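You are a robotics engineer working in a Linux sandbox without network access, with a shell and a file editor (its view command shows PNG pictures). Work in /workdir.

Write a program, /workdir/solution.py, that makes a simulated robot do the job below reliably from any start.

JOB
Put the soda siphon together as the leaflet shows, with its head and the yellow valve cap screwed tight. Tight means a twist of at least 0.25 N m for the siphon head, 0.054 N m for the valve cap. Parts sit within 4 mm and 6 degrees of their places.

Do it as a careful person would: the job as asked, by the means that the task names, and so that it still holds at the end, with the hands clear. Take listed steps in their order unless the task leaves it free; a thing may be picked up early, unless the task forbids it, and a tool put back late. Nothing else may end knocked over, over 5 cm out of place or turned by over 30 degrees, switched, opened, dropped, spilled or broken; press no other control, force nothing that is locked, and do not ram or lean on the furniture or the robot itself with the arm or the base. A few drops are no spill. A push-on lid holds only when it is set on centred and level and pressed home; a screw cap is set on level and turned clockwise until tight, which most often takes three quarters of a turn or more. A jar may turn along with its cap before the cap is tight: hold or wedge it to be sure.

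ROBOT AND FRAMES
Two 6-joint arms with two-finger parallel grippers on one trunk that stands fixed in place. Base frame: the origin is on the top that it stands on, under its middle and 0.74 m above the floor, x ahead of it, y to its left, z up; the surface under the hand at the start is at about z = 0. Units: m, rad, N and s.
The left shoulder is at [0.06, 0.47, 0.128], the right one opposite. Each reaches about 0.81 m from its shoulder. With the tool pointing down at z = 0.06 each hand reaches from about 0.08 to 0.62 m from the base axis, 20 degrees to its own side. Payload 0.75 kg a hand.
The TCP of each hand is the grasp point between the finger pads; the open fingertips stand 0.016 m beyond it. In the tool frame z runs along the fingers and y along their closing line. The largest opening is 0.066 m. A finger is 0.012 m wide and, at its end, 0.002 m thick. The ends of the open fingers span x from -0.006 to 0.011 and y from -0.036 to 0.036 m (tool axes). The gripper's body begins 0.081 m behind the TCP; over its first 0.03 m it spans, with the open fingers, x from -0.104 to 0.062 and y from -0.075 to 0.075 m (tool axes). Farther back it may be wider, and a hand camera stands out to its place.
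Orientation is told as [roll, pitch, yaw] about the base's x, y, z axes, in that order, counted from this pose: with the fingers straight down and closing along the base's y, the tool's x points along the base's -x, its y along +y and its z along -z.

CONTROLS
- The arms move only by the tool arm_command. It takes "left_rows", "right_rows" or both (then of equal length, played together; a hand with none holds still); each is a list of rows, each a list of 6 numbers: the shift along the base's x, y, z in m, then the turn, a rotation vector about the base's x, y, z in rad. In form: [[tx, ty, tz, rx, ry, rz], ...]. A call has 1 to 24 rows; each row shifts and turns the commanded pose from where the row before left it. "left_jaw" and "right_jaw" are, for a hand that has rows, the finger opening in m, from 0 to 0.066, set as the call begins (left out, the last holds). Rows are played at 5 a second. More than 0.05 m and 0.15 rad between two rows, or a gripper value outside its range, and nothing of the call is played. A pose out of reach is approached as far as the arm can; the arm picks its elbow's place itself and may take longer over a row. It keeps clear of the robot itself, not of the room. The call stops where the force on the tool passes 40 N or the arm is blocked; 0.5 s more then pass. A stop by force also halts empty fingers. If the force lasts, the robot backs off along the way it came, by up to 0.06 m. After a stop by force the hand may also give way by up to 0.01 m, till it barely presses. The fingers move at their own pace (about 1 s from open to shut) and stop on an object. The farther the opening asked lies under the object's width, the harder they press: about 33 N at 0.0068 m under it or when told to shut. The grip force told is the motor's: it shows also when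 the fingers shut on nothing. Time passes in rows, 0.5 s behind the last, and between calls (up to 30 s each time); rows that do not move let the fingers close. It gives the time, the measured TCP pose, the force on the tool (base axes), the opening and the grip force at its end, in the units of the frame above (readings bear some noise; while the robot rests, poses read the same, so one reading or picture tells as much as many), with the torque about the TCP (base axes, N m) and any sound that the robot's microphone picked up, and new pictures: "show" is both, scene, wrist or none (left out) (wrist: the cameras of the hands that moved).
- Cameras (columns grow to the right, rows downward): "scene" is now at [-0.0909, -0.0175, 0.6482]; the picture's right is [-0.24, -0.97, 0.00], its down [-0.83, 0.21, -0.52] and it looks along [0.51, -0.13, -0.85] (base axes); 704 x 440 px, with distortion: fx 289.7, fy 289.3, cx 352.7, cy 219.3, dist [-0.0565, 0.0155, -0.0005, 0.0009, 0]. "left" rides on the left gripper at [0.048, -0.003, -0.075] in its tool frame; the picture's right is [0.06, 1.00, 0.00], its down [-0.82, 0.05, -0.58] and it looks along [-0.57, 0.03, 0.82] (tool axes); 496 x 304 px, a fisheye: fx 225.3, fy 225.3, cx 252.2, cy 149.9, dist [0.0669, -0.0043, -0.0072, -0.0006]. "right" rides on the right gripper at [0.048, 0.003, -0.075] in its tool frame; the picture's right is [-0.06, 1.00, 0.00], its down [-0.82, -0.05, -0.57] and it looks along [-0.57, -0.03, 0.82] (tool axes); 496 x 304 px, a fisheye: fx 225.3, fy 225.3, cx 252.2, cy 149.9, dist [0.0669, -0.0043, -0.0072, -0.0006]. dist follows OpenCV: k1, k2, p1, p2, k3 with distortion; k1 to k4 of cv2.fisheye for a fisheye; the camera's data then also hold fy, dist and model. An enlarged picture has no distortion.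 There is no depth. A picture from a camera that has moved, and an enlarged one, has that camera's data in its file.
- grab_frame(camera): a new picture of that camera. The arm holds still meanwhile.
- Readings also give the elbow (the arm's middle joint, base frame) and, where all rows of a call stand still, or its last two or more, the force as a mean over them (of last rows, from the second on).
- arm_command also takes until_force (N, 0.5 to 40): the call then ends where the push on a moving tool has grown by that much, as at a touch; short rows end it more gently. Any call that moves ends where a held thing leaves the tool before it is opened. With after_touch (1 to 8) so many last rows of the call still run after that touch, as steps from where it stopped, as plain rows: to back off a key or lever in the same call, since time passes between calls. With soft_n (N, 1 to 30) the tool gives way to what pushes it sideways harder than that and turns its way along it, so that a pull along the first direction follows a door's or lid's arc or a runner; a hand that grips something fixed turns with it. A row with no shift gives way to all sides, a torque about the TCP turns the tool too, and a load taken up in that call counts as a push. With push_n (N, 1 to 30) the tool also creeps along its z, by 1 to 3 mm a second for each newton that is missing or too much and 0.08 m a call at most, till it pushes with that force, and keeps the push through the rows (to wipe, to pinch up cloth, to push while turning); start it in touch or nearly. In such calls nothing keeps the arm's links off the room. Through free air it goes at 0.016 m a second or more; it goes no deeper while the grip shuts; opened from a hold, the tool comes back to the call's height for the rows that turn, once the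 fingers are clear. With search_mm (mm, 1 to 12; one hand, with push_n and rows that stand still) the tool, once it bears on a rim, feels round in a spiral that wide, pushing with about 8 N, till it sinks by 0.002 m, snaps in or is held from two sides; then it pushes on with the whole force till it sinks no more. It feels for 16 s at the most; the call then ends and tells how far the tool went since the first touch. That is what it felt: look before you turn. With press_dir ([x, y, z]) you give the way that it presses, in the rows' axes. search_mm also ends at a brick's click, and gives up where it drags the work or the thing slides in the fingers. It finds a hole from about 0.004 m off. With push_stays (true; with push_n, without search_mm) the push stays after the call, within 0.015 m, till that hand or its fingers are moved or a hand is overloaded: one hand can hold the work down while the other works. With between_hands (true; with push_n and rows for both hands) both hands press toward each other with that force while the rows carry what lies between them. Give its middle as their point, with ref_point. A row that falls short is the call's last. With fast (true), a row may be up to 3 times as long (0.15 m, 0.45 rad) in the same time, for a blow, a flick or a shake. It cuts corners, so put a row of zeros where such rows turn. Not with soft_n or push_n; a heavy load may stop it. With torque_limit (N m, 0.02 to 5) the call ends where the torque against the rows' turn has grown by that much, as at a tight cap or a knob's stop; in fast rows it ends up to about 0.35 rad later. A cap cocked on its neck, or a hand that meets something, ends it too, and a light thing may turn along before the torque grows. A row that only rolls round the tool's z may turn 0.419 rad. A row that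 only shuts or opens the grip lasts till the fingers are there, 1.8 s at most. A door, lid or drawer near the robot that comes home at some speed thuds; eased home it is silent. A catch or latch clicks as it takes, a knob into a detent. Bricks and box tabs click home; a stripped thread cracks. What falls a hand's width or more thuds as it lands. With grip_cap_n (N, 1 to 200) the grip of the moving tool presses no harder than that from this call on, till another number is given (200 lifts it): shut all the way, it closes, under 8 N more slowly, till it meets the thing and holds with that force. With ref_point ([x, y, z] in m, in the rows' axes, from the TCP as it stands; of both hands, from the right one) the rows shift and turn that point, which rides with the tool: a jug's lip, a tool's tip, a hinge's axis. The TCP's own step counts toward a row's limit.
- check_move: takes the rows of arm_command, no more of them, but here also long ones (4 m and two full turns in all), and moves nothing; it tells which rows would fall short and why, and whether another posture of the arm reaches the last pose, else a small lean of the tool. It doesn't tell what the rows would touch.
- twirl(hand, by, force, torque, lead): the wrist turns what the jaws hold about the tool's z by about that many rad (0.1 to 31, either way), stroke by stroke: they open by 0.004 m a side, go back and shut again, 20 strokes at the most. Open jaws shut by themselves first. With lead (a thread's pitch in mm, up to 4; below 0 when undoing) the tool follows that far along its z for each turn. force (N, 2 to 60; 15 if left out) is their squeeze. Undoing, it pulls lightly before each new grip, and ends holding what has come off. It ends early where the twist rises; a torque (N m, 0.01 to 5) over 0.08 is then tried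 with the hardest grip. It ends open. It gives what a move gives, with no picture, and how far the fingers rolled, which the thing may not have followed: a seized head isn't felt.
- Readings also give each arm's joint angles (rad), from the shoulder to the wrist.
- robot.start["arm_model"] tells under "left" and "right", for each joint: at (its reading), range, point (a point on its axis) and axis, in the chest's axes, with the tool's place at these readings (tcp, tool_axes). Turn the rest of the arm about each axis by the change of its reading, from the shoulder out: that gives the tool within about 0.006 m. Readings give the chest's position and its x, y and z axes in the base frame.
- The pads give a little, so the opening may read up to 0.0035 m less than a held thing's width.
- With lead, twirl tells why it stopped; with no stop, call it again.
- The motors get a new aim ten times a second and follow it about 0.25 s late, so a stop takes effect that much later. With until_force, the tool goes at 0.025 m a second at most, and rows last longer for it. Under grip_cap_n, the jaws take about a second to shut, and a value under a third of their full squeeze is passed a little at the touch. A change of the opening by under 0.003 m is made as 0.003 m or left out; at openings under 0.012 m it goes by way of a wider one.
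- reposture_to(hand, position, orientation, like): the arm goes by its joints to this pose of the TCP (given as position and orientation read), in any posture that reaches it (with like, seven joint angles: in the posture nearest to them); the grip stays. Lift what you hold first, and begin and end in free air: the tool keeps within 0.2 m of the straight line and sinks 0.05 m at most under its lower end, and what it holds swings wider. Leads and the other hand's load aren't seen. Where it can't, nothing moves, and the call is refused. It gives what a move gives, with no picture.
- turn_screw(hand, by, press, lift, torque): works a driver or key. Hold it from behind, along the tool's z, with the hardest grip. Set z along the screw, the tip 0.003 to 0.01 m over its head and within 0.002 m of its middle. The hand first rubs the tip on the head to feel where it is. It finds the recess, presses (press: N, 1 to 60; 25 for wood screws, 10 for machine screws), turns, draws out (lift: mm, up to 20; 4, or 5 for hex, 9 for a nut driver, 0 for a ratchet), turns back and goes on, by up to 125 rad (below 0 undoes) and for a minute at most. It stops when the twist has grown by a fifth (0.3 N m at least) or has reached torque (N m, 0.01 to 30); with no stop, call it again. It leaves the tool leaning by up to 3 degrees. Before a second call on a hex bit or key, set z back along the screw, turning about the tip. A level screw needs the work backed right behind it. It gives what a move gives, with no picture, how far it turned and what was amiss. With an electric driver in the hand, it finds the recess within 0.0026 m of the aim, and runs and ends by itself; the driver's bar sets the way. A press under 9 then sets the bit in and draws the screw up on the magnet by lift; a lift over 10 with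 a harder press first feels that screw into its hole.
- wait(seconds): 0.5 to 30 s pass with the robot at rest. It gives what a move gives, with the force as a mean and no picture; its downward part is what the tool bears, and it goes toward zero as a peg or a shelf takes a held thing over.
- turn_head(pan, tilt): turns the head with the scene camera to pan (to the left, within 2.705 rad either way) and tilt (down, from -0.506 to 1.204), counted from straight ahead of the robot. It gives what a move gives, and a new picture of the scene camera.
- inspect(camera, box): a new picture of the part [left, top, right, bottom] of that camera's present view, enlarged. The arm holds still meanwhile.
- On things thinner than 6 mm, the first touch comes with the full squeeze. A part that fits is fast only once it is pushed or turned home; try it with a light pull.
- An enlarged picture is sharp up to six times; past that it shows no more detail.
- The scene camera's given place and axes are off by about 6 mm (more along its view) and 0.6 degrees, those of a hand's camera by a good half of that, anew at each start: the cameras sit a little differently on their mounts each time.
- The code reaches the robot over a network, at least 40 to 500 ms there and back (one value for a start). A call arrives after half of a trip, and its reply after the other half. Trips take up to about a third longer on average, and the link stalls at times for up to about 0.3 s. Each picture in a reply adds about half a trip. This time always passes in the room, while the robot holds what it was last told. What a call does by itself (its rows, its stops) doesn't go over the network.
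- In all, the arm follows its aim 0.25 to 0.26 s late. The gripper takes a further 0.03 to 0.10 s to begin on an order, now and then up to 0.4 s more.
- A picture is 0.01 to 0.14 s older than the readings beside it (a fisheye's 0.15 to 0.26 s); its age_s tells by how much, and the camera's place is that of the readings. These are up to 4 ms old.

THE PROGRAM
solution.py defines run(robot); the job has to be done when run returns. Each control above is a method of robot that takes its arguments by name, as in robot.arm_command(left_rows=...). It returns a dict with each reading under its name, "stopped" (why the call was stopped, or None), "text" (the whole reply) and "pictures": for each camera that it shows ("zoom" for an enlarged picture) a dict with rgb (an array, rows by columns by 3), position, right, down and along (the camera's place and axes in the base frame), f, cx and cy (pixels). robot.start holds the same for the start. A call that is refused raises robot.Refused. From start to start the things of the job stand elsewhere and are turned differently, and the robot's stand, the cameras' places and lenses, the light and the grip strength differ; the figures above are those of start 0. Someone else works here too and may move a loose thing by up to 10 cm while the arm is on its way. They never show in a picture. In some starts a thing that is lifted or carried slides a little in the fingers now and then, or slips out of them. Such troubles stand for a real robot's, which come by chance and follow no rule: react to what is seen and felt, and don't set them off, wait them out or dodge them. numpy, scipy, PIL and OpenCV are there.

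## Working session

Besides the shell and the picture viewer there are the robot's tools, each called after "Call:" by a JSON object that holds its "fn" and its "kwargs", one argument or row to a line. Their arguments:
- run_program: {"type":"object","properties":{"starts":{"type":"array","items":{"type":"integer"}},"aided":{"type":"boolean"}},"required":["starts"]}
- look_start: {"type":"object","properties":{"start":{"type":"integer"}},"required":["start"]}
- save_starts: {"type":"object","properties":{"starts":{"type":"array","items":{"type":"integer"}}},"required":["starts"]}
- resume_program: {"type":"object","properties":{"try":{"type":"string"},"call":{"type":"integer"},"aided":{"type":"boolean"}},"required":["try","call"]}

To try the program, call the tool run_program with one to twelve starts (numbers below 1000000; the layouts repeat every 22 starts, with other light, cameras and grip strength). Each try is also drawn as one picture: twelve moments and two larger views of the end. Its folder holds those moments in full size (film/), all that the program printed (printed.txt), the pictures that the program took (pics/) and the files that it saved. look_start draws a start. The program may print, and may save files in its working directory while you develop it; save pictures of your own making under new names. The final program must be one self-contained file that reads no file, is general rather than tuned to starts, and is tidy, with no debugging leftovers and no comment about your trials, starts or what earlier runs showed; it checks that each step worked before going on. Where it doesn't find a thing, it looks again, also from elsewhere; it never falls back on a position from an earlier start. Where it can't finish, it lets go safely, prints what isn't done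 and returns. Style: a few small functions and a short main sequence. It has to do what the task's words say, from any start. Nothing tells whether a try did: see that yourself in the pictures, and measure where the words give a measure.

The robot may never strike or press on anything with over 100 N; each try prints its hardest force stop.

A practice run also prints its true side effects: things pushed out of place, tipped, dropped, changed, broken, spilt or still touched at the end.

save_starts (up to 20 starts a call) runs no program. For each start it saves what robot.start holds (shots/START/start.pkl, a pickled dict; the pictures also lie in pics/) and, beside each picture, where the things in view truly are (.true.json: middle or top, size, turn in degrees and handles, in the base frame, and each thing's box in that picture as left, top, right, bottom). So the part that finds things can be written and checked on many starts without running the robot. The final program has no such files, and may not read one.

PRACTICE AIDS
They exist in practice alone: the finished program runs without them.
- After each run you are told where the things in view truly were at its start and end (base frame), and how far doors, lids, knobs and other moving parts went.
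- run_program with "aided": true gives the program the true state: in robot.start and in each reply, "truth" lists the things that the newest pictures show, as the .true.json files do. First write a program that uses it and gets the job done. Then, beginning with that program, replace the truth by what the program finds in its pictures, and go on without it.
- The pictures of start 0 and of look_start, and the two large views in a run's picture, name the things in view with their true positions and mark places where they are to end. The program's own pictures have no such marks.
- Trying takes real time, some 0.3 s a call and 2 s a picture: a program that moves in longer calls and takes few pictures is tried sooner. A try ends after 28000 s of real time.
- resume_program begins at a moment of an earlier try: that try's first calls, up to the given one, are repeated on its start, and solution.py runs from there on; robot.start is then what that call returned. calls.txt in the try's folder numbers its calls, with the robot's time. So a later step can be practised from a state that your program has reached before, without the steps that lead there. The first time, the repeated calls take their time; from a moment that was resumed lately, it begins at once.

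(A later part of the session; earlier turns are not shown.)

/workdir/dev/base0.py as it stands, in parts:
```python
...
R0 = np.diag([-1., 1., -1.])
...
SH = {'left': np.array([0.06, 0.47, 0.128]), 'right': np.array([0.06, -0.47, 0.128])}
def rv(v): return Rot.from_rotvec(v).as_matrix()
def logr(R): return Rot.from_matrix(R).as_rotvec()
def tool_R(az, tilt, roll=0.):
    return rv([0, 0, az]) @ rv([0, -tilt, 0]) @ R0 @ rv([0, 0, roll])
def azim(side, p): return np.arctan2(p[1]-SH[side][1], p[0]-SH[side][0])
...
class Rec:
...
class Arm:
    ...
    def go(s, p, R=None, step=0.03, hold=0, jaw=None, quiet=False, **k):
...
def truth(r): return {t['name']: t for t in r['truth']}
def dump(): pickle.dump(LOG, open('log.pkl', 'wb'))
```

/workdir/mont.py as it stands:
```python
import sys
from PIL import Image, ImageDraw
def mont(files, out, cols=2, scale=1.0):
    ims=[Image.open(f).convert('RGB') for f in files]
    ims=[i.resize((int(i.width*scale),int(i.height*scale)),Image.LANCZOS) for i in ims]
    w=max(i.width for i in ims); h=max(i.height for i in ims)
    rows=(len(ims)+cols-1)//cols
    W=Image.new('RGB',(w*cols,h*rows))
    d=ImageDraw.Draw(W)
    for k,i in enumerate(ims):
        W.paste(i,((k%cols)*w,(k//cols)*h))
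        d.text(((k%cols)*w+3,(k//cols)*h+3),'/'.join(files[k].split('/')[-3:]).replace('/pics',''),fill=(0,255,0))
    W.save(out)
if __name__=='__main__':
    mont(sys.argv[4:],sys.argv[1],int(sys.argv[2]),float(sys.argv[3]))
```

View /workdir/v/a.png

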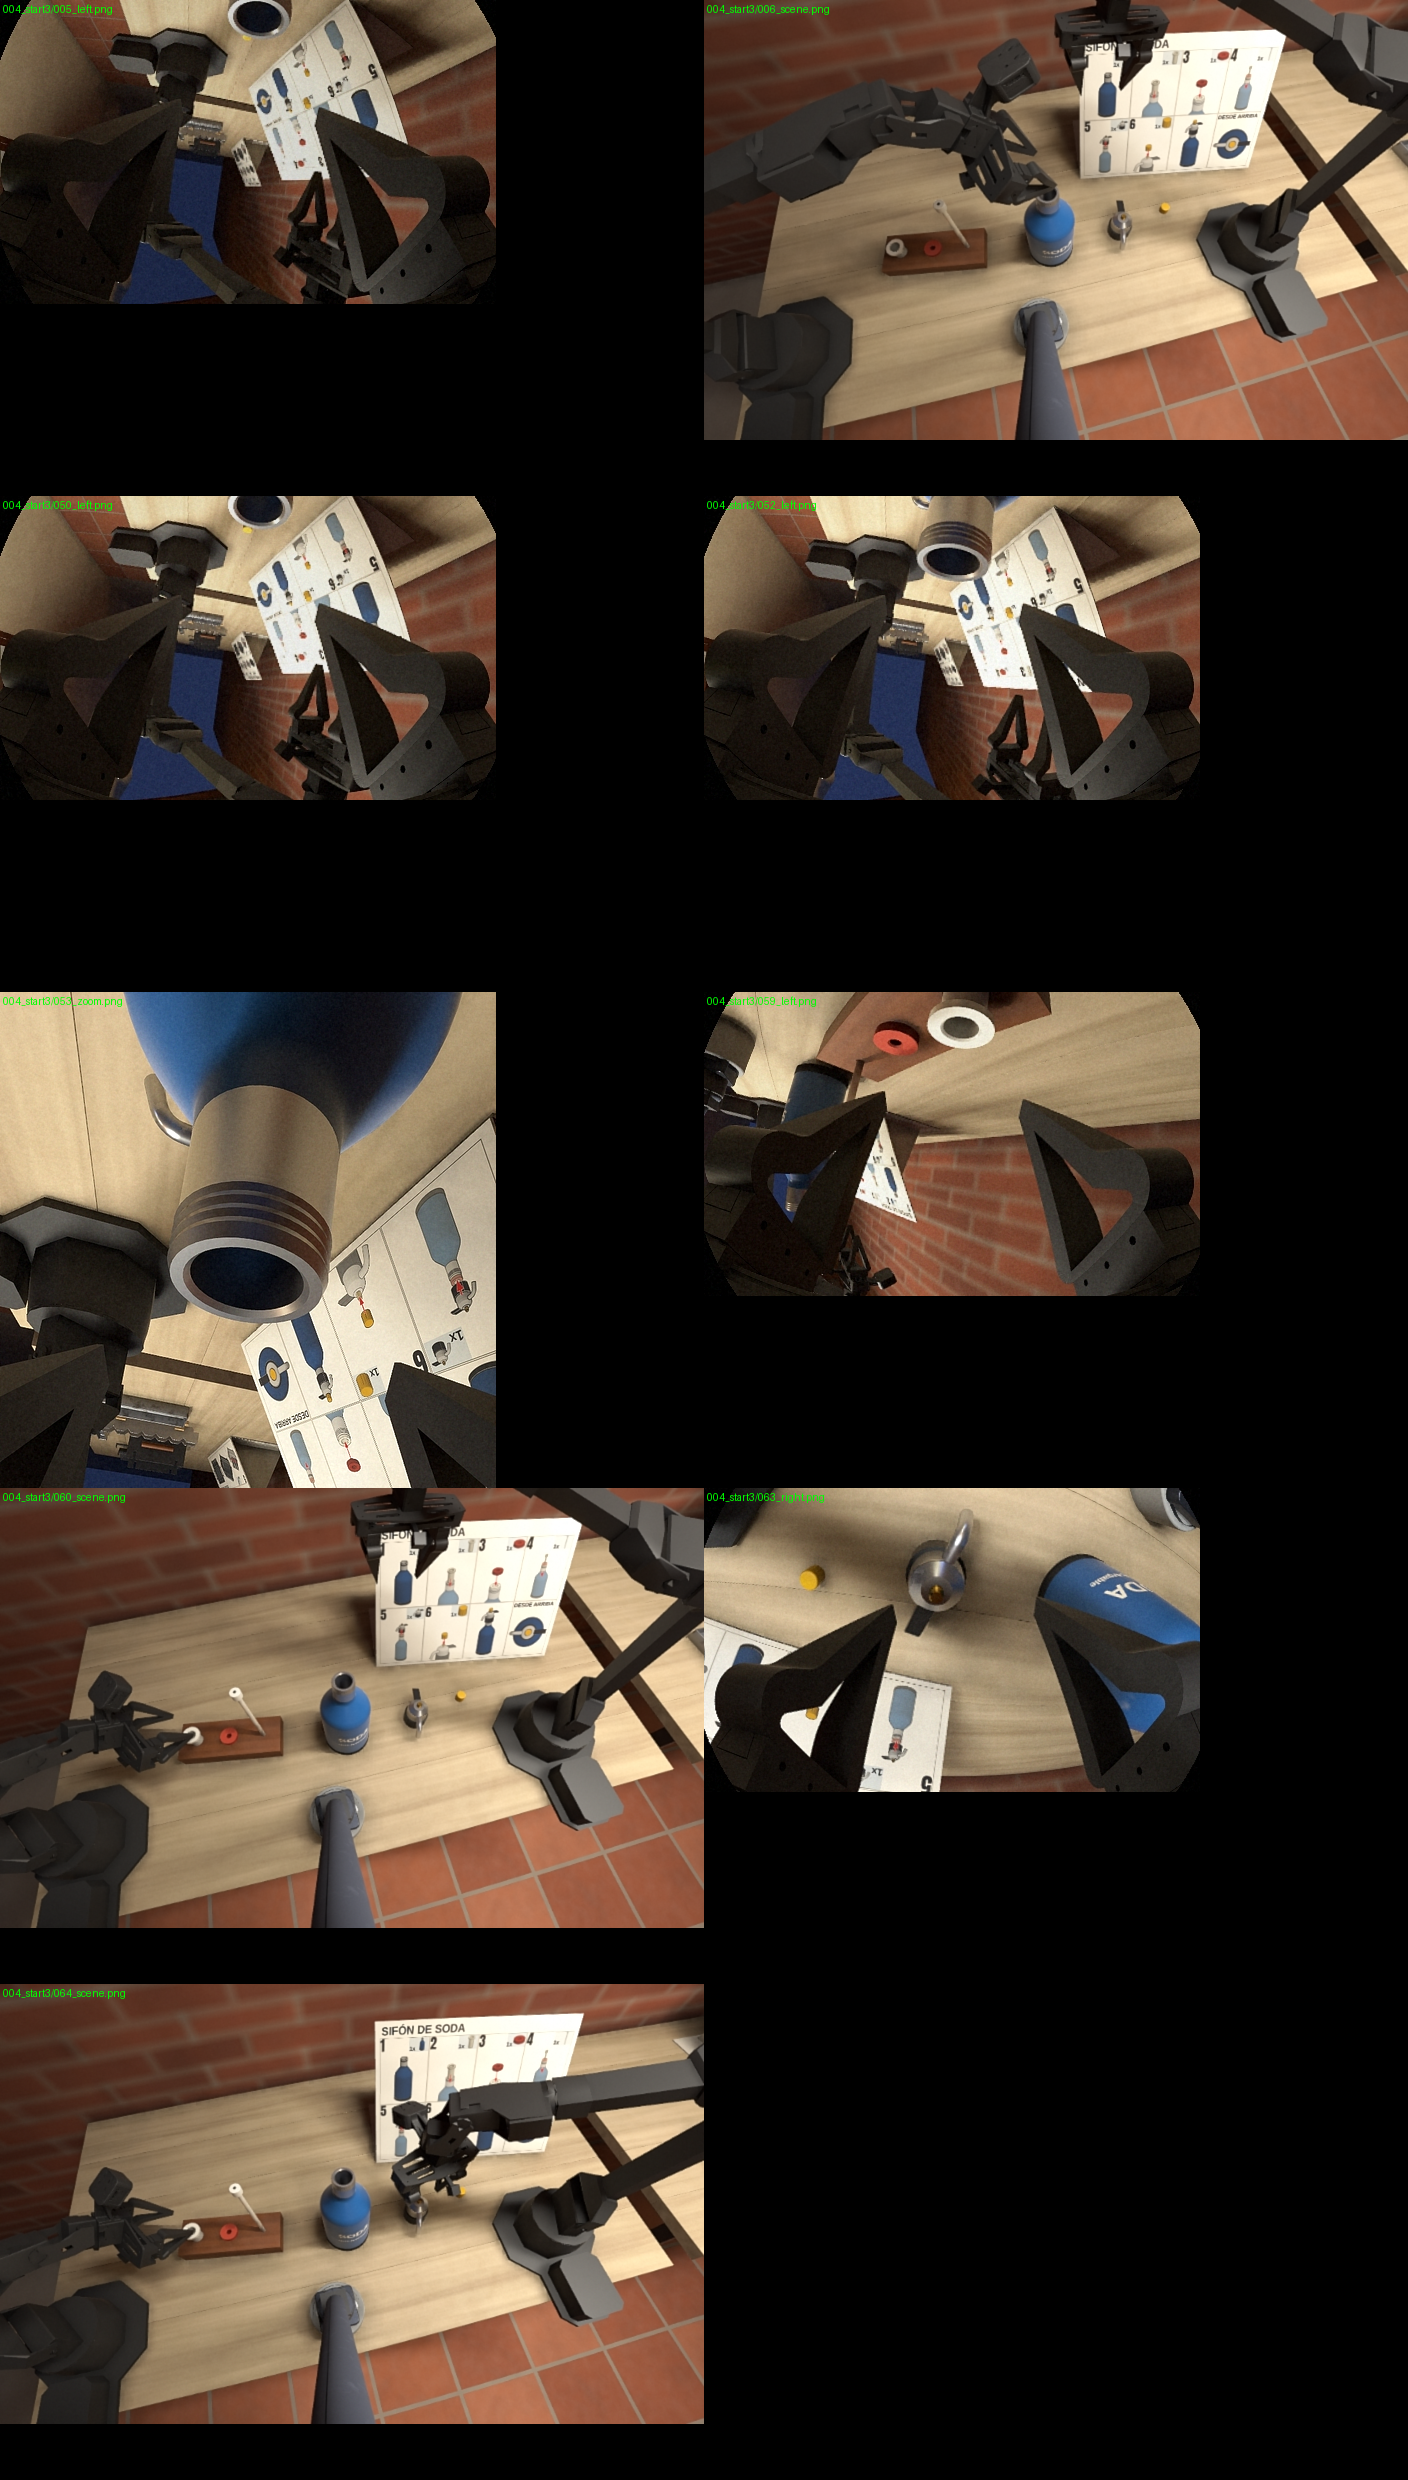

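```bash
cd /workdir; cat > dev/kin.py <<'EOF'
UPPER, UPPER_SET, FORE, HAND = np.hypot(0.3, 0.06), np.arctan2(0.06, 0.3), 0.3, 0.2
SIGN = {'left': np.array([-1., 1, 1, -1, 1, -1]), 'right': np.ones(6)}
FLANGE = np.array([[0., 0, 1], [0, 1, 0], [-1, 0, 0]])
def fk(side, q, jac=False):
    Z, Y, X = np.eye(3)[[2, 1, 0]]
    p, R = SH[side].copy(), np.eye(3)
    links = [np.zeros(3), np.array([0.06, 0, 0.3]), FORE*Z, np.zeros(3), HAND*Z, np.zeros(3)]
    pts, axes = [], []
    for a, ax, ln in zip(q, (Z, Y, Y, Z, Y, Z), links):
        pts.append(p); axes.append(R @ ax)
        R = R @ rv(ax*a)
        p = p + R @ ln
    if jac: return np.array([[*np.cross(a, p-o), *a] for a, o in zip(axes, pts)]).T
    return p, R
def ik(side, p, R, near):
    q = np.array(near, float)
    for _ in range(30):
        p1, R1 = fk(side, q)
        e = np.r_[p-p1, logr(R @ R1.T)]
        if np.abs(e).max() < 1e-7: break
        J = fk(side, q, True)
        q += np.linalg.solve(J.T @ J + 1e-8*np.eye(6), J.T @ e)
    return q
def joints(r, side): return np.delete(r[side+'_joint angles'], 2)*SIGN[side]
EOF
cat > dev/an1.py <<'EOF'
exec(open('dev/base0.py').read()); exec(open('dev/kin.py').read())
np.set_printoptions(precision=4, suppress=True, linewidth=200)
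s=pickle.load(open('shots/3/start.pkl','rb'))
for side in ('left','right'):
    m=s['arm_model'][side]; q=np.delete(m['at'],2)*SIGN[side]
    p,R=fk(side,q); print(p-[0,0,.128]-m['tcp'], np.abs(R.T-m['tool_axes']).max(), p-s[side+'_position'])
log=pickle.load(open('runs/004_start3/log.pkl','rb'))
side='left'
cp=np.array(s['left_position']); cR=Rot.from_euler('xyz',s['left_orientation']).as_matrix()@R0
D=[]
for n,k,r in log:
    if 'left_rows' not in k: continue
    for row in k['left_rows']:
        cp=cp+row[:3]; cR=rv(row[3:])@cR
    q=joints(r,side); qc=ik(side,cp,cR,q)
    qp=ik(side,np.array(r['left_position']),Rot.from_euler('xyz',r['left_orientation']).as_matrix()@R0,q)
    tau=fk(side,q,True).T@np.r_[r['left_force'],r['left_wrist_torque']]
    print(np.round((qc-q)*1e3,1), np.round(tau,2), np.round((qp-q)*1e3,1))
    D.append(np.r_[qc-q,tau])
D=np.array(D)[2:41]
for i in range(6): print(i,np.polyfit(D[:,i],D[:,6+i],1))
EOF
python3 dev/an1.py
```

```text
[ 0.0001 -0.0003 -0.0005] 0.0008755992533430144 [ 0.0001 -0.0004 -0.0006]
[ 0.0001  0.0004 -0.0003] 0.000863632789346219 [ 0.0003  0.0004 -0.0004]
[ 12.6 -36.3  38.7   0.4 -18.9  10.8] [-0.15 -0.93 -3.38 -0.11 -2.59  0.01] [-0.3 -0.7 -2.6  1.5  2.4 -1.6]
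[ -9.6 -27.2  27.7  14.6 -39.9  -0.7] [ 0.43 -0.28 -2.68 -0.26 -1.6   0.03] [ 0.7 -2.9  2.9 -3.3 -0.7  2.8]
[ -9.1   2.7   8.6  37.  -34.1 -31. ] [ 0.2   1.11  3.21  0.07  2.07 -0.  ] [-1.  -3.5  1.6  1.2 -1.1  0.9]
[ -2.1   1.   10.8  30.2 -32.6 -26.3] [-0.04  0.73  2.55  0.08  1.75  0.05] [ 1.1 -1.2  1.4 -0.5 -1.1 -0.5]
[ -2.1   2.4  10.   28.5 -32.2 -24.6] [-0.05  0.56  2.19  0.06  1.53  0.01] [-0.1 -2.2  3.  -1.6 -2.5  1.4]
[ -2.2   1.8   8.1  30.8 -29.6 -26.9] [ 0.02 -0.16  1.8   0.06  1.48  0.01] [ 0.4 -3.1  2.5  2.  -2.9 -2.9]
[ -4.2   1.3   8.2  32.  -27.1 -29.2] [-0.06  0.53  2.33  0.06  1.52  0.01] [ 0.7 -3.7  4.6 -1.3 -2.  -0.5]
[ -5.3   2.8   6.2  32.3 -26.5 -29.6] [-0.21  0.31  1.84  0.02  1.3   0.04] [-0.5 -3.1  3.   1.9 -1.8 -2.9]
[ -5.3   4.3   4.2  30.7 -25.9 -28. ] [-0.34  0.35  1.94 -0.03  1.31  0.01] [-0.5 -3.3  2.2  0.4 -0.6 -1.4]
[-10.3   2.8   8.2  35.3 -26.5 -36.6] [ 0.07  0.73  1.75  0.03  1.05 -0.01] [-0.3 -2.8  3.3  0.2 -0.1 -3.2]
[-11.2   1.3  10.2  37.  -27.1 -36.2] [ 0.29  0.6   1.57  0.08  0.95 -0.02] [-0.2 -1.6  2.1  2.5 -1.5 -3.9]
[-11.2  -0.2  12.1  37.8 -27.6 -37.9] [-0.12 -0.48 -0.15 -0.05  0.14  0.02] [ 0.2 -1.9  1.5  2.8 -0.8 -5. ]
[-13.1  -1.6  14.   37.5 -28.2 -37.6] [ 0.53 -0.11 -0.15  0.13  0.02 -0.  ] [-1.5 -2.3  2.5  0.2 -0.6 -1.5]
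[-12.1  -4.   15.8  39.2 -28.6 -38.3] [-0.03 -1.35 -2.21 -0.1  -1.   -0.04] [-0.5 -2.7  3.1  1.8 -2.  -2. ]
[-14.1  -5.3  15.6  38.  -27.1 -40. ] [ 0.59 -0.58 -1.64  0.12 -0.83 -0.02] [-0.9 -2.3  1.2 -1.1 -0.7 -1.5]
[-11.1 -12.2  22.6  37.1 -29.2 -38.7] [ 0.42 -1.08 -2.23  0.08 -1.12 -0.01] [ 1.3 -2.6  1.3 -1.2  0.6 -1.3]
[-10.1 -18.   23.4  36.1 -31.3 -35.3] [ 0.34 -1.   -2.77  0.01 -1.54 -0.04] [ 0.8 -2.3  2.9 -0.7 -1.4  0.2]
[ -9.1 -24.8  21.2  35.1 -30.3 -34. ] [-0.31 -0.79 -3.2  -0.14 -1.84  0.  ] [ 0.2 -2.5  2.4 -0.1 -1.6 -0.4]
[ -8.1 -31.6  22.   34.2 -30.2 -32.6] [-0.01 -0.8  -3.51  0.01 -2.05  0.02] [ 1.1 -4.2  3.4 -0.9 -1.9  0.8]
[ -7.  -29.3  17.6  33.2 -29.1 -31.2] [-0.01 -0.58 -3.09 -0.02 -1.84  0.  ] [ 0.6 -2.8  3.   0.3 -3.9 -0.9]
[ -6.  -29.   19.2  34.2 -29.  -31.7] [ 0.03 -0.04 -2.83  0.01 -1.81  0.02] [ 0.7 -2.6  2.5 -0.  -1.6 -0.6]
[ -7.  -22.3  10.6  35.2 -27.1 -33.2] [ 0.17 -0.15 -1.26  0.01 -0.79 -0.03] [ 0.8 -3.3  3.  -0.1 -1.4 -0.4]
[ -8.1 -13.6   2.   36.2 -25.2 -34.6] [-0.02  1.31  1.04 -0.01  0.44 -0.03] [ 0.3 -1.8  3.5  1.6 -2.4 -2. ]
[ -9.1  -6.8  -0.8  37.1 -23.3 -36. ] [-0.29  1.71  2.84 -0.09  1.43 -0.01] [-0.2 -1.6  2.9  1.9 -2.1 -2.6]
[ -8.1   0.   -2.6  35.1 -21.3 -34.3] [ 0.44  1.3   3.06  0.14  1.65 -0.03] [ 1.9 -1.7  3.9 -1.3 -3.   0.6]
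[ -8.1   4.8  -3.4  34.1 -19.2 -33.7] [0.82 1.36 3.33 0.28 1.8  0.01] [ 1.1 -2.8  2.4 -2.6 -1.3  1.4]
[ -9.1   6.7   0.6  35.  -19.1 -33. ] [-0.27  1.05  3.11 -0.06  1.72  0.01] [-0.1 -1.3  0.9  0.9  1.5 -0.6]
[ -9.1   2.    5.5  35.  -19.3 -33. ] [0.37 0.99 3.11 0.15 1.75 0.02] [-0.2 -1.8  2.3  1.2  0.5 -1.1]
[ -9.1   2.4   3.3  35.  -20.5 -33. ] [ 0.21  1.33  3.39  0.07  1.86 -0.01] [-0.2 -3.1  4.2  1.3 -2.1 -1.2]
[ -9.1   2.9   1.   35.  -19.7 -33. ] [ 0.52  1.22  2.99  0.13  1.6  -0.06] [-0.4 -3.1  3.9  1.6 -2.8 -1.7]
[ -9.1   1.4   7.6  35.  -20.8 -33. ] [-0.15  2.06  4.25  0.01  2.26  0.  ] [-1.1 -1.3  1.   2.6  1.3 -3.2]
[ -9.1   1.9   4.2  33.  -19.9 -31. ] [ 0.12  1.12  3.26  0.01  1.85 -0.03] [-0.5 -2.9  3.7 -1.1 -0.7  0.2]
[ -9.1   2.5   1.7  33.  -18.1 -31. ] [-0.01  1.08  3.26  0.    1.88 -0.02] [-0.9 -1.8  2.8  0.7 -1.  -1.3]
[ -9.1   1.9   9.2  33.  -26.9 -31. ] [-0.02 -0.13  0.87 -0.04  0.73 -0.02] [-0.9 -1.4  1.6  0.7 -2.2 -1.4]
[ -9.1   1.4  16.6  33.  -26.8 -31. ] [ 0.28 -1.73 -2.1   0.01 -0.81 -0.02] [-1.1 -1.8  3.1  0.6 -3.3 -1.3]
[ -9.1   0.9  15.   33.  -26.7 -31. ] [ 0.13 -1.81 -2.5   0.03 -1.08  0.  ] [-1.4 -2.1  3.   0.8 -0.9 -1.5]
[ -9.1   0.4  19.3  33.  -27.5 -31. ] [ 0.24 -1.48 -1.92 -0.01 -0.77 -0.04] [-0.8 -2.   4.8 -0.9 -1.7  1. ]
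[ -9.1   0.   20.5  33.  -29.3 -31. ] [-0.19 -1.82 -2.44 -0.07 -1.    0.01] [-0.4 -1.   1.4 -1.2  0.7 -0.7]
[ -9.1  -2.3  20.6  35.  -29.1 -33. ] [ 0.09 -1.62 -2.36  0.06 -1.01  0.02] [-1.1 -3.1  2.9  0.7 -0.7 -1.4]
[ -9.1  -2.3  17.6  35.  -27.1 -33. ] [-0.48 -1.55 -1.87 -0.13 -0.66  0.01] [-0.5 -3.3  2.4  0.1  0.  -0.5]
[ -9.1   0.2  16.7  42.  -29.7 -42. ] [ 0.06 -1.51 -2.39  0.02 -1.04  0.01] [-0.4 -3.3  3.5  2.2 -2.  -2.6]
[-12.1   8.3 -10.   40.  -11.1 -38. ] [ 0.59  0.52  3.08  0.19  2.03 -0.01] [ 1.  -1.9  1.4 -1.9  0.9  2.9]
[-16.8 -15.8  23.6  29.2 -30.4 -22.5] [ 0.39 -0.88 -2.9  -0.2  -1.69  0.03] [-1.7 -1.6  0.4  3.9  1.2 -2.3]
[-32.6  -6.   30.   52.  -20.8 -54. ] [-0.   -0.37 -2.18 -0.1  -1.39 -0.01] [-0.2 -1.6  1.8 -0.4  0.8 -1.4]
[ -28.6   57.9   17.6  161.   -72.3 -180. ] [-0.03 -0.82 -1.22  0.01 -0.25  0.03] [-0.9 -2.3  1.2  7.  -0.5 -7.2]
0 [-36.4417  -0.2228]
1 [29.7448  0.1344]
2 [-297.3103    3.6135]
3 [-1.4776  0.0767]
4 [178.7054   5.0439]
5 [2.1003 0.0655]
```

```bash
cd /workdir; cat runs/004_start3/pics/053_zoom.json; echo; cat >> dev/base0.py <<'EOF'
def to_px(pic, P):
    c = (np.atleast_2d(P) - pic['position']) @ np.array([pic['right'], pic['down'], pic['along']]).T
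    x = c[:, :2]/np.maximum(c[:, 2:], 1e-3); r = np.linalg.norm(x, axis=1, keepdims=True)+1e-9
    d = pic.get('dist')
    if pic.get('model') == 'fisheye':
        t = np.arctan(r); x = x/r*t*(1+d[0]*t**2+d[1]*t**4+d[2]*t**6+d[3]*t**8)
    elif d is not None:
        x = x*(1+d[0]*r**2+d[1]*r**4)
    return x*[pic['f'], pic.get('fy', pic['f'])]+[pic['cx'], pic['cy']]
def zoom(rob, cam, c, rad):
    pic = rob.grab_frame(camera=cam)['pictures'][cam]
    u = to_px(pic, c)[0]; h = rad*pic['f']/np.linalg.norm(c-pic['position']); H, W = pic['rgb'].shape[:2]
    box = [int(max(0, u[0]-h)), int(max(0, u[1]-h)), int(min(W, u[0]+h)), int(min(H, u[1]+h))]
    try: return rob.inspect(camera=cam, box=box)
    except rob.Refused as e: print('refused', box, e)
EOF
cat > dev/e2.py <<'EOF'
def run(robot):
    rob = Rec(robot); T = truth(robot.start)
    L, Rr = Arm(rob, 'left'), Arm(rob, 'right')
    L.cR = Rr.cR = R0
    P = {k: np.array(v['centre']) for k, v in T.items()}
    b = P['siphon bottle']*[1, 1, 0]; h = P['siphon head']*[1, 1, 0]; c = P['valve cap']*[1, 1, 0]
    rad = np.radians
    # left: side views of the bottle and of the block's parts
    az = azim('left', b); d = np.array([np.cos(az), np.sin(az), 0])
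    L.go([0.28, 0.2, 0.36], tool_R(az, rad(35)))
    L.go(b-0.13*d+[0, 0, 0.25], tool_R(az, rad(35)))
    zoom(rob, 'left', b+[0, 0, 0.13], 0.13)
    L.go(b-0.03*d+[0, 0, 0.25], tool_R(az, rad(45)))
    zoom(rob, 'left', b+[0, 0, 0.2], 0.045)
    s = P['neck sleeve']; az = azim('left', s); d = np.array([np.cos(az), np.sin(az), 0])
    L.go(s+[0, 0, 0.28], tool_R(az, rad(45)))
    L.go(s+[0, 0, 0.05], tool_R(az, rad(45)))
    zoom(rob, 'left', s+[0, 0, 0.015], 0.04)
    zoom(rob, 'left', P['sealing ring'], 0.04)
    # grasp the sleeve
    L.go(s+[0, 0, 0.02], hold=2)
    for i in range(3):
        L.go(L.cp + (s+[0, 0, 0.028]-L.p)*0.8)
    zoom(rob, 'left', L.p, 0.05); zoom(rob, 'scene', L.p, 0.06)
    L.go(L.cp, jaw=0.0, hold=6)
    zoom(rob, 'left', L.p, 0.05)
    r = L.go(L.cp+[0, 0, 0.08], step=0.008)
    r = zoom(rob, 'left', L.p-[0, 0, 0.02], 0.05); zoom(rob, 'scene', L.p, 0.06)
    print(r.get('truth'))
    # right: views of head and cap
    az = azim('right', h); d = np.array([np.cos(az), np.sin(az), 0])
    Rr.go(h+[-0.02, 0, 0.29], tool_R(0.0, 0))
    Rr.go(h+[0, 0, 0.10], tool_R(0.0, 0))
    zoom(rob, 'right', h+[0, 0, 0.04], 0.065)
    Rr.go(h-0.05*d+[0, 0, 0.10], tool_R(az, rad(20)))
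    zoom(rob, 'right', h+[0, 0, 0.04], 0.065)
    Rr.go(h-0.04*d+[0, 0, 0.05], tool_R(az, rad(45)))
    zoom(rob, 'right', h+[0, 0, 0.04], 0.065)
    Rr.go(h-0.04*d+[0, 0, 0.12], tool_R(az, rad(20)))
    Rr.go(c+[0, 0, 0.12], tool_R(0.5, 0))
    Rr.go(c+[0, 0, 0.04], tool_R(0.5, 0))
    zoom(rob, 'right', c+[0, 0, 0.01], 0.03)
    dump()
EOF
cat dev/base0.py dev/e2.py > solution.py
```

```text
{"position": [0.1444, 0.0318, 0.2754], "right": [0.9747, 0.2165, -0.0542], "down": [0.0921, -0.169, 0.9813], "along": [0.2033, -0.9615, -0.1847], "f": 459.6, "cx": 254.0, "cy": 459.9, "age_s": 0.21}
```

Call:
{"fn": "run_program", "kwargs": {
  "starts": [3],
  "aided": true
}}

```text
start 3: the program ran to its end; ended at 41 s after 44 calls; force stops 0; side effects: siphon sleeve is still touched; picture: runs/005_start3/film.png
truly, at the start (base frame, m): siphon bottle middle [0.163, -0.055, 0.111], turned -79.0 degrees; neck sleeve middle [0.212, 0.254, 0.034], turned -98.0 degrees; sealing ring middle [0.202, 0.185, 0.035], turned -98.0 degrees; riser tube middle [0.192, 0.116, 0.108], turned -98.0 degrees; siphon head middle [0.164, -0.209, 0.036], turned -104.0 degrees; valve cap middle [0.19, -0.327, 0.009], turned -119.0 degrees; leaflet middle [0.378, -0.386, 0.133], turned -99.0 degrees; drying block middle [0.202, 0.185, 0.017], turned -98.0 degrees
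truly, at the end (base frame, m): siphon bottle middle [0.163, -0.055, 0.111], turned -79.0 degrees; neck sleeve middle [0.21, 0.254, 0.108], turned -98.0 degrees; sealing ring middle [0.201, 0.19, 0.035], turned -98.0 degrees; riser tube middle [0.191, 0.121, 0.108], turned -98.0 degrees; siphon head middle [0.164, -0.209, 0.036], turned -104.0 degrees; valve cap middle [0.19, -0.327, 0.009], turned -119.0 degrees; drying block middle [0.201, 0.19, 0.017], turned -98.0 degrees; leaflet middle [0.378, -0.386, 0.133], turned -99.0 degrees
 0.121, 0.108], 'size': [0.018, 0.018, 0.204], 'yaw': -98.0, 'tilt': 0, 'foot_top_z': [0.006, 0.21]}, {'name': 'siphon head', 'centre': [0.164, -0.209, 0.036], 'size': [0.05, 0.115, 0.071], 'yaw': -104.0, 'tilt': 0, 'foot_top_z': [0.0, 0.071]}, {'name': 'valve cap', 'centre': [0.19, -0.327, 0.009], 'size': [0.02, 0.02, 0.018], 'yaw': -119.0, 'tilt': 0, 'foot_top_z': [0.0, 0.018]}, {'name': 'drying block', 'centre': [0.201, 0.19, 0.017], 'size': [0.21, 0.08, 0.034], 'yaw': -98.0, 'tilt': 0, 'foot_top_z': [0.0, 0.034]}, {'name': 'leaflet', 'centre': [0.378, -0.386, 0.133], 'size': [0.42, 0.193, 0.265], 'yaw': -99.0, 'tilt': 0, 'foot_top_z': [0.0, 0.265]}]
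right t 27.3 cmd [ 0.144 -0.209  0.29 ] err mm [-2.   2.6  1.7] deg [-1.09  0.23  0.  ] F [2.1, 6.6, 4.9] T [-0.18, 0.12, 0.02] w 0.066 q [1.271, -0.243, 0.0, 1.62, -0.002, 1.785, 1.269] None ["right joints allow a turn about the tool's z of: [1.745, -4.189]"]
right t 29.4 cmd [ 0.164 -0.209  0.1  ] err mm [-3.2 -1.2 10.2] deg [ 0.29 -0.29  0.  ] F [-0.4, 1.1, 3.4] T [-0.09, 0.09, -0.02] w 0.066 q [1.203, -0.182, 0.0, 2.178, -0.002, 1.138, 1.203] None ["right joints allow a turn about the tool's z of: [1.745, -4.189]"]
right t 32.8 cmd [ 0.1455 -0.2554  0.1   ] err mm [-1.4 -1.4  2.3] deg [-0.71  0.4   0.06] F [1.3, 5.4, 2.4] T [-0.16, 0.02, 0.02] w 0.066 q [1.194, -0.567, 0.0, 2.557, 0.002, 0.817, 0.0] None ["right joints allow a turn about the tool's z of: [2.967, -2.967]"]
right t 34.8 cmd [ 0.1492 -0.2462  0.05  ] err mm [-4.   0.6  8.1] deg [0.2  0.1  0.81] F [0.4, -0.8, 5.2] T [-0.17, 0.06, 0.08] w 0.066 q [1.208, -0.571, 0.0, 2.934, 0.04, -0.009, -0.038] None ["right joints allow a turn about the tool's z of: [2.094, -2.094]"]
right t 36.8 cmd [ 0.1492 -0.2462  0.12  ] err mm [-1.4 -3.4  1.5] deg [0.1  0.25 0.01] F [-2.7, -4.0, -2.9] T [0.09, -0.05, 0.01] w 0.066 q [1.185, -0.574, 0.0, 2.496, 0.009, 0.871, -0.012] None ["right joints allow a turn about the tool's z of: [2.967, -2.967]"]
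right t 38.8 cmd [ 0.19  -0.327  0.12 ] err mm [-5.2 -3.7  4.1] deg [ 0.13 -0.12  0.52] F [-2.9, -3.7, -3.0] T [0.07, -0.12, 0.05] w 0.066 q [0.838, -0.524, 0.0, 2.412, 0.002, 1.25, 0.326] None ["right joints allow a turn about the tool's z of: [2.618, -3.316]"]
right t 40.1 cmd [ 0.19  -0.327  0.04 ] err mm [-0.6  0.1  7.6] deg [ 0.5  -0.31  0.17] F [1.0, -0.4, 3.3] T [-0.1, 0.07, 0.0] w 0.066 q [0.833, -0.351, 0.0, 2.576, 0.002, 0.906, 0.326] None ["right joints allow a turn about the tool's z of: [2.618, -3.316]"]
```

```bash
cd /workdir; D=runs/005_start3; grep -v "^\[{" $D/printed.txt | cut -c1-150 | head -12; python3 mont.py v/a.png 3 0.9 $(ls $D/pics/*zoom.png)
```

```text
left t 3.2 cmd [0.28 0.2  0.36] err mm [ 2.9 -3.6  2.4] deg [ 0.83  1.08 -0.04] F [5.3, -5.8, 5.2] T [-0.12, -0.17, 0.08] w 0.066 q [0.675, -0.272, 0.
left t 5.5 cmd [0.138  0.0726 0.25  ] err mm [-2.1  3.5  8.4] deg [ 0.14  0.46 -0.12] F [0.6, -1.4, 3.9] T [0.23, 0.04, -0.01] w 0.066 q [1.377, -0.23
left t 7.7 cmd [ 0.1572 -0.0256  0.25  ] err mm [-2.5  7.7 -1.3] deg [ 1.44  0.49 -0.2 ] F [-2.3, 8.4, -2.6] T [0.25, 0.04, -0.01] w 0.066 q [1.377, 0
left t 10.9 cmd [0.212 0.254 0.314] err mm [-2.  -1.7  7.4] deg [ 0.16  0.11 -0.77] F [0.3, -5.5, 4.5] T [-0.15, -0.13, 0.03] w 0.066 q [0.965, -0.77,
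left t 13.3 cmd [0.212 0.254 0.084] err mm [-2.2  4.5 10.2] deg [-0.29  0.05 -0.46] F [-0.1, -0.3, 5.3] T [0.18, 0.13, -0.03] w 0.066 q [0.937, -0.634
left t 15.2 cmd [0.212 0.254 0.054] err mm [-1.5  2.1 18.1] deg [-0.24 -0.02 -0.03] F [2.1, -0.3, 4.6] T [0.14, 0.13, -0.01] w 0.066 q [0.953, -0.527,
left t 16.0 cmd [0.2132 0.2523 0.0459] err mm [-2.6  4.  24.2] deg [ 0.02  0.01 -0.02] F [1.3, 0.2, 5.5] T [0.18, 0.2, -0.01] w 0.066 q [0.953, -0.52,
left t 16.9 cmd [0.2143 0.2505 0.0394] err mm [-2.3  3.8 24.4] deg [-0.07 -0.05  0.15] F [2.0, 0.4, 5.1] T [0.18, 0.16, -0.03] w 0.066 q [0.962, -0.47
left t 17.8 cmd [0.2143 0.2502 0.038 ] err mm [-2.9  4.2 25. ] deg [0.02 0.01 0.03] F [1.0, -0.7, 4.5] T [0.17, 0.17, -0.01] w 0.066 q [0.962, -0.475,
left t 21.2 cmd [0.2143 0.2502 0.038 ] err mm [-3.6  4.1 24.8] deg [-0.1  -0.22 -0.3 ] F [1.0, 0.5, 7.4] T [0.16, 0.12, 0.03] w 0.033 q [0.963, -0.475
left t 24.5 cmd [0.2143 0.2502 0.118 ] err mm [-6.2  7.1 13.6] deg [ 1.28  1.   -0.22] F [1.4, -1.0, -6.1] T [-0.2, -0.08, 0.0] w 0.033 q [0.963, -0.7
right t 27.3 cmd [ 0.144 -0.209  0.29 ] err mm [-2.   2.6  1.7] deg [-1.09  0.23  0.  ] F [2.1, 6.6, 4.9] T [-0.18, 0.12, 0.02] w 0.066 q [1.271, -0.2
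```

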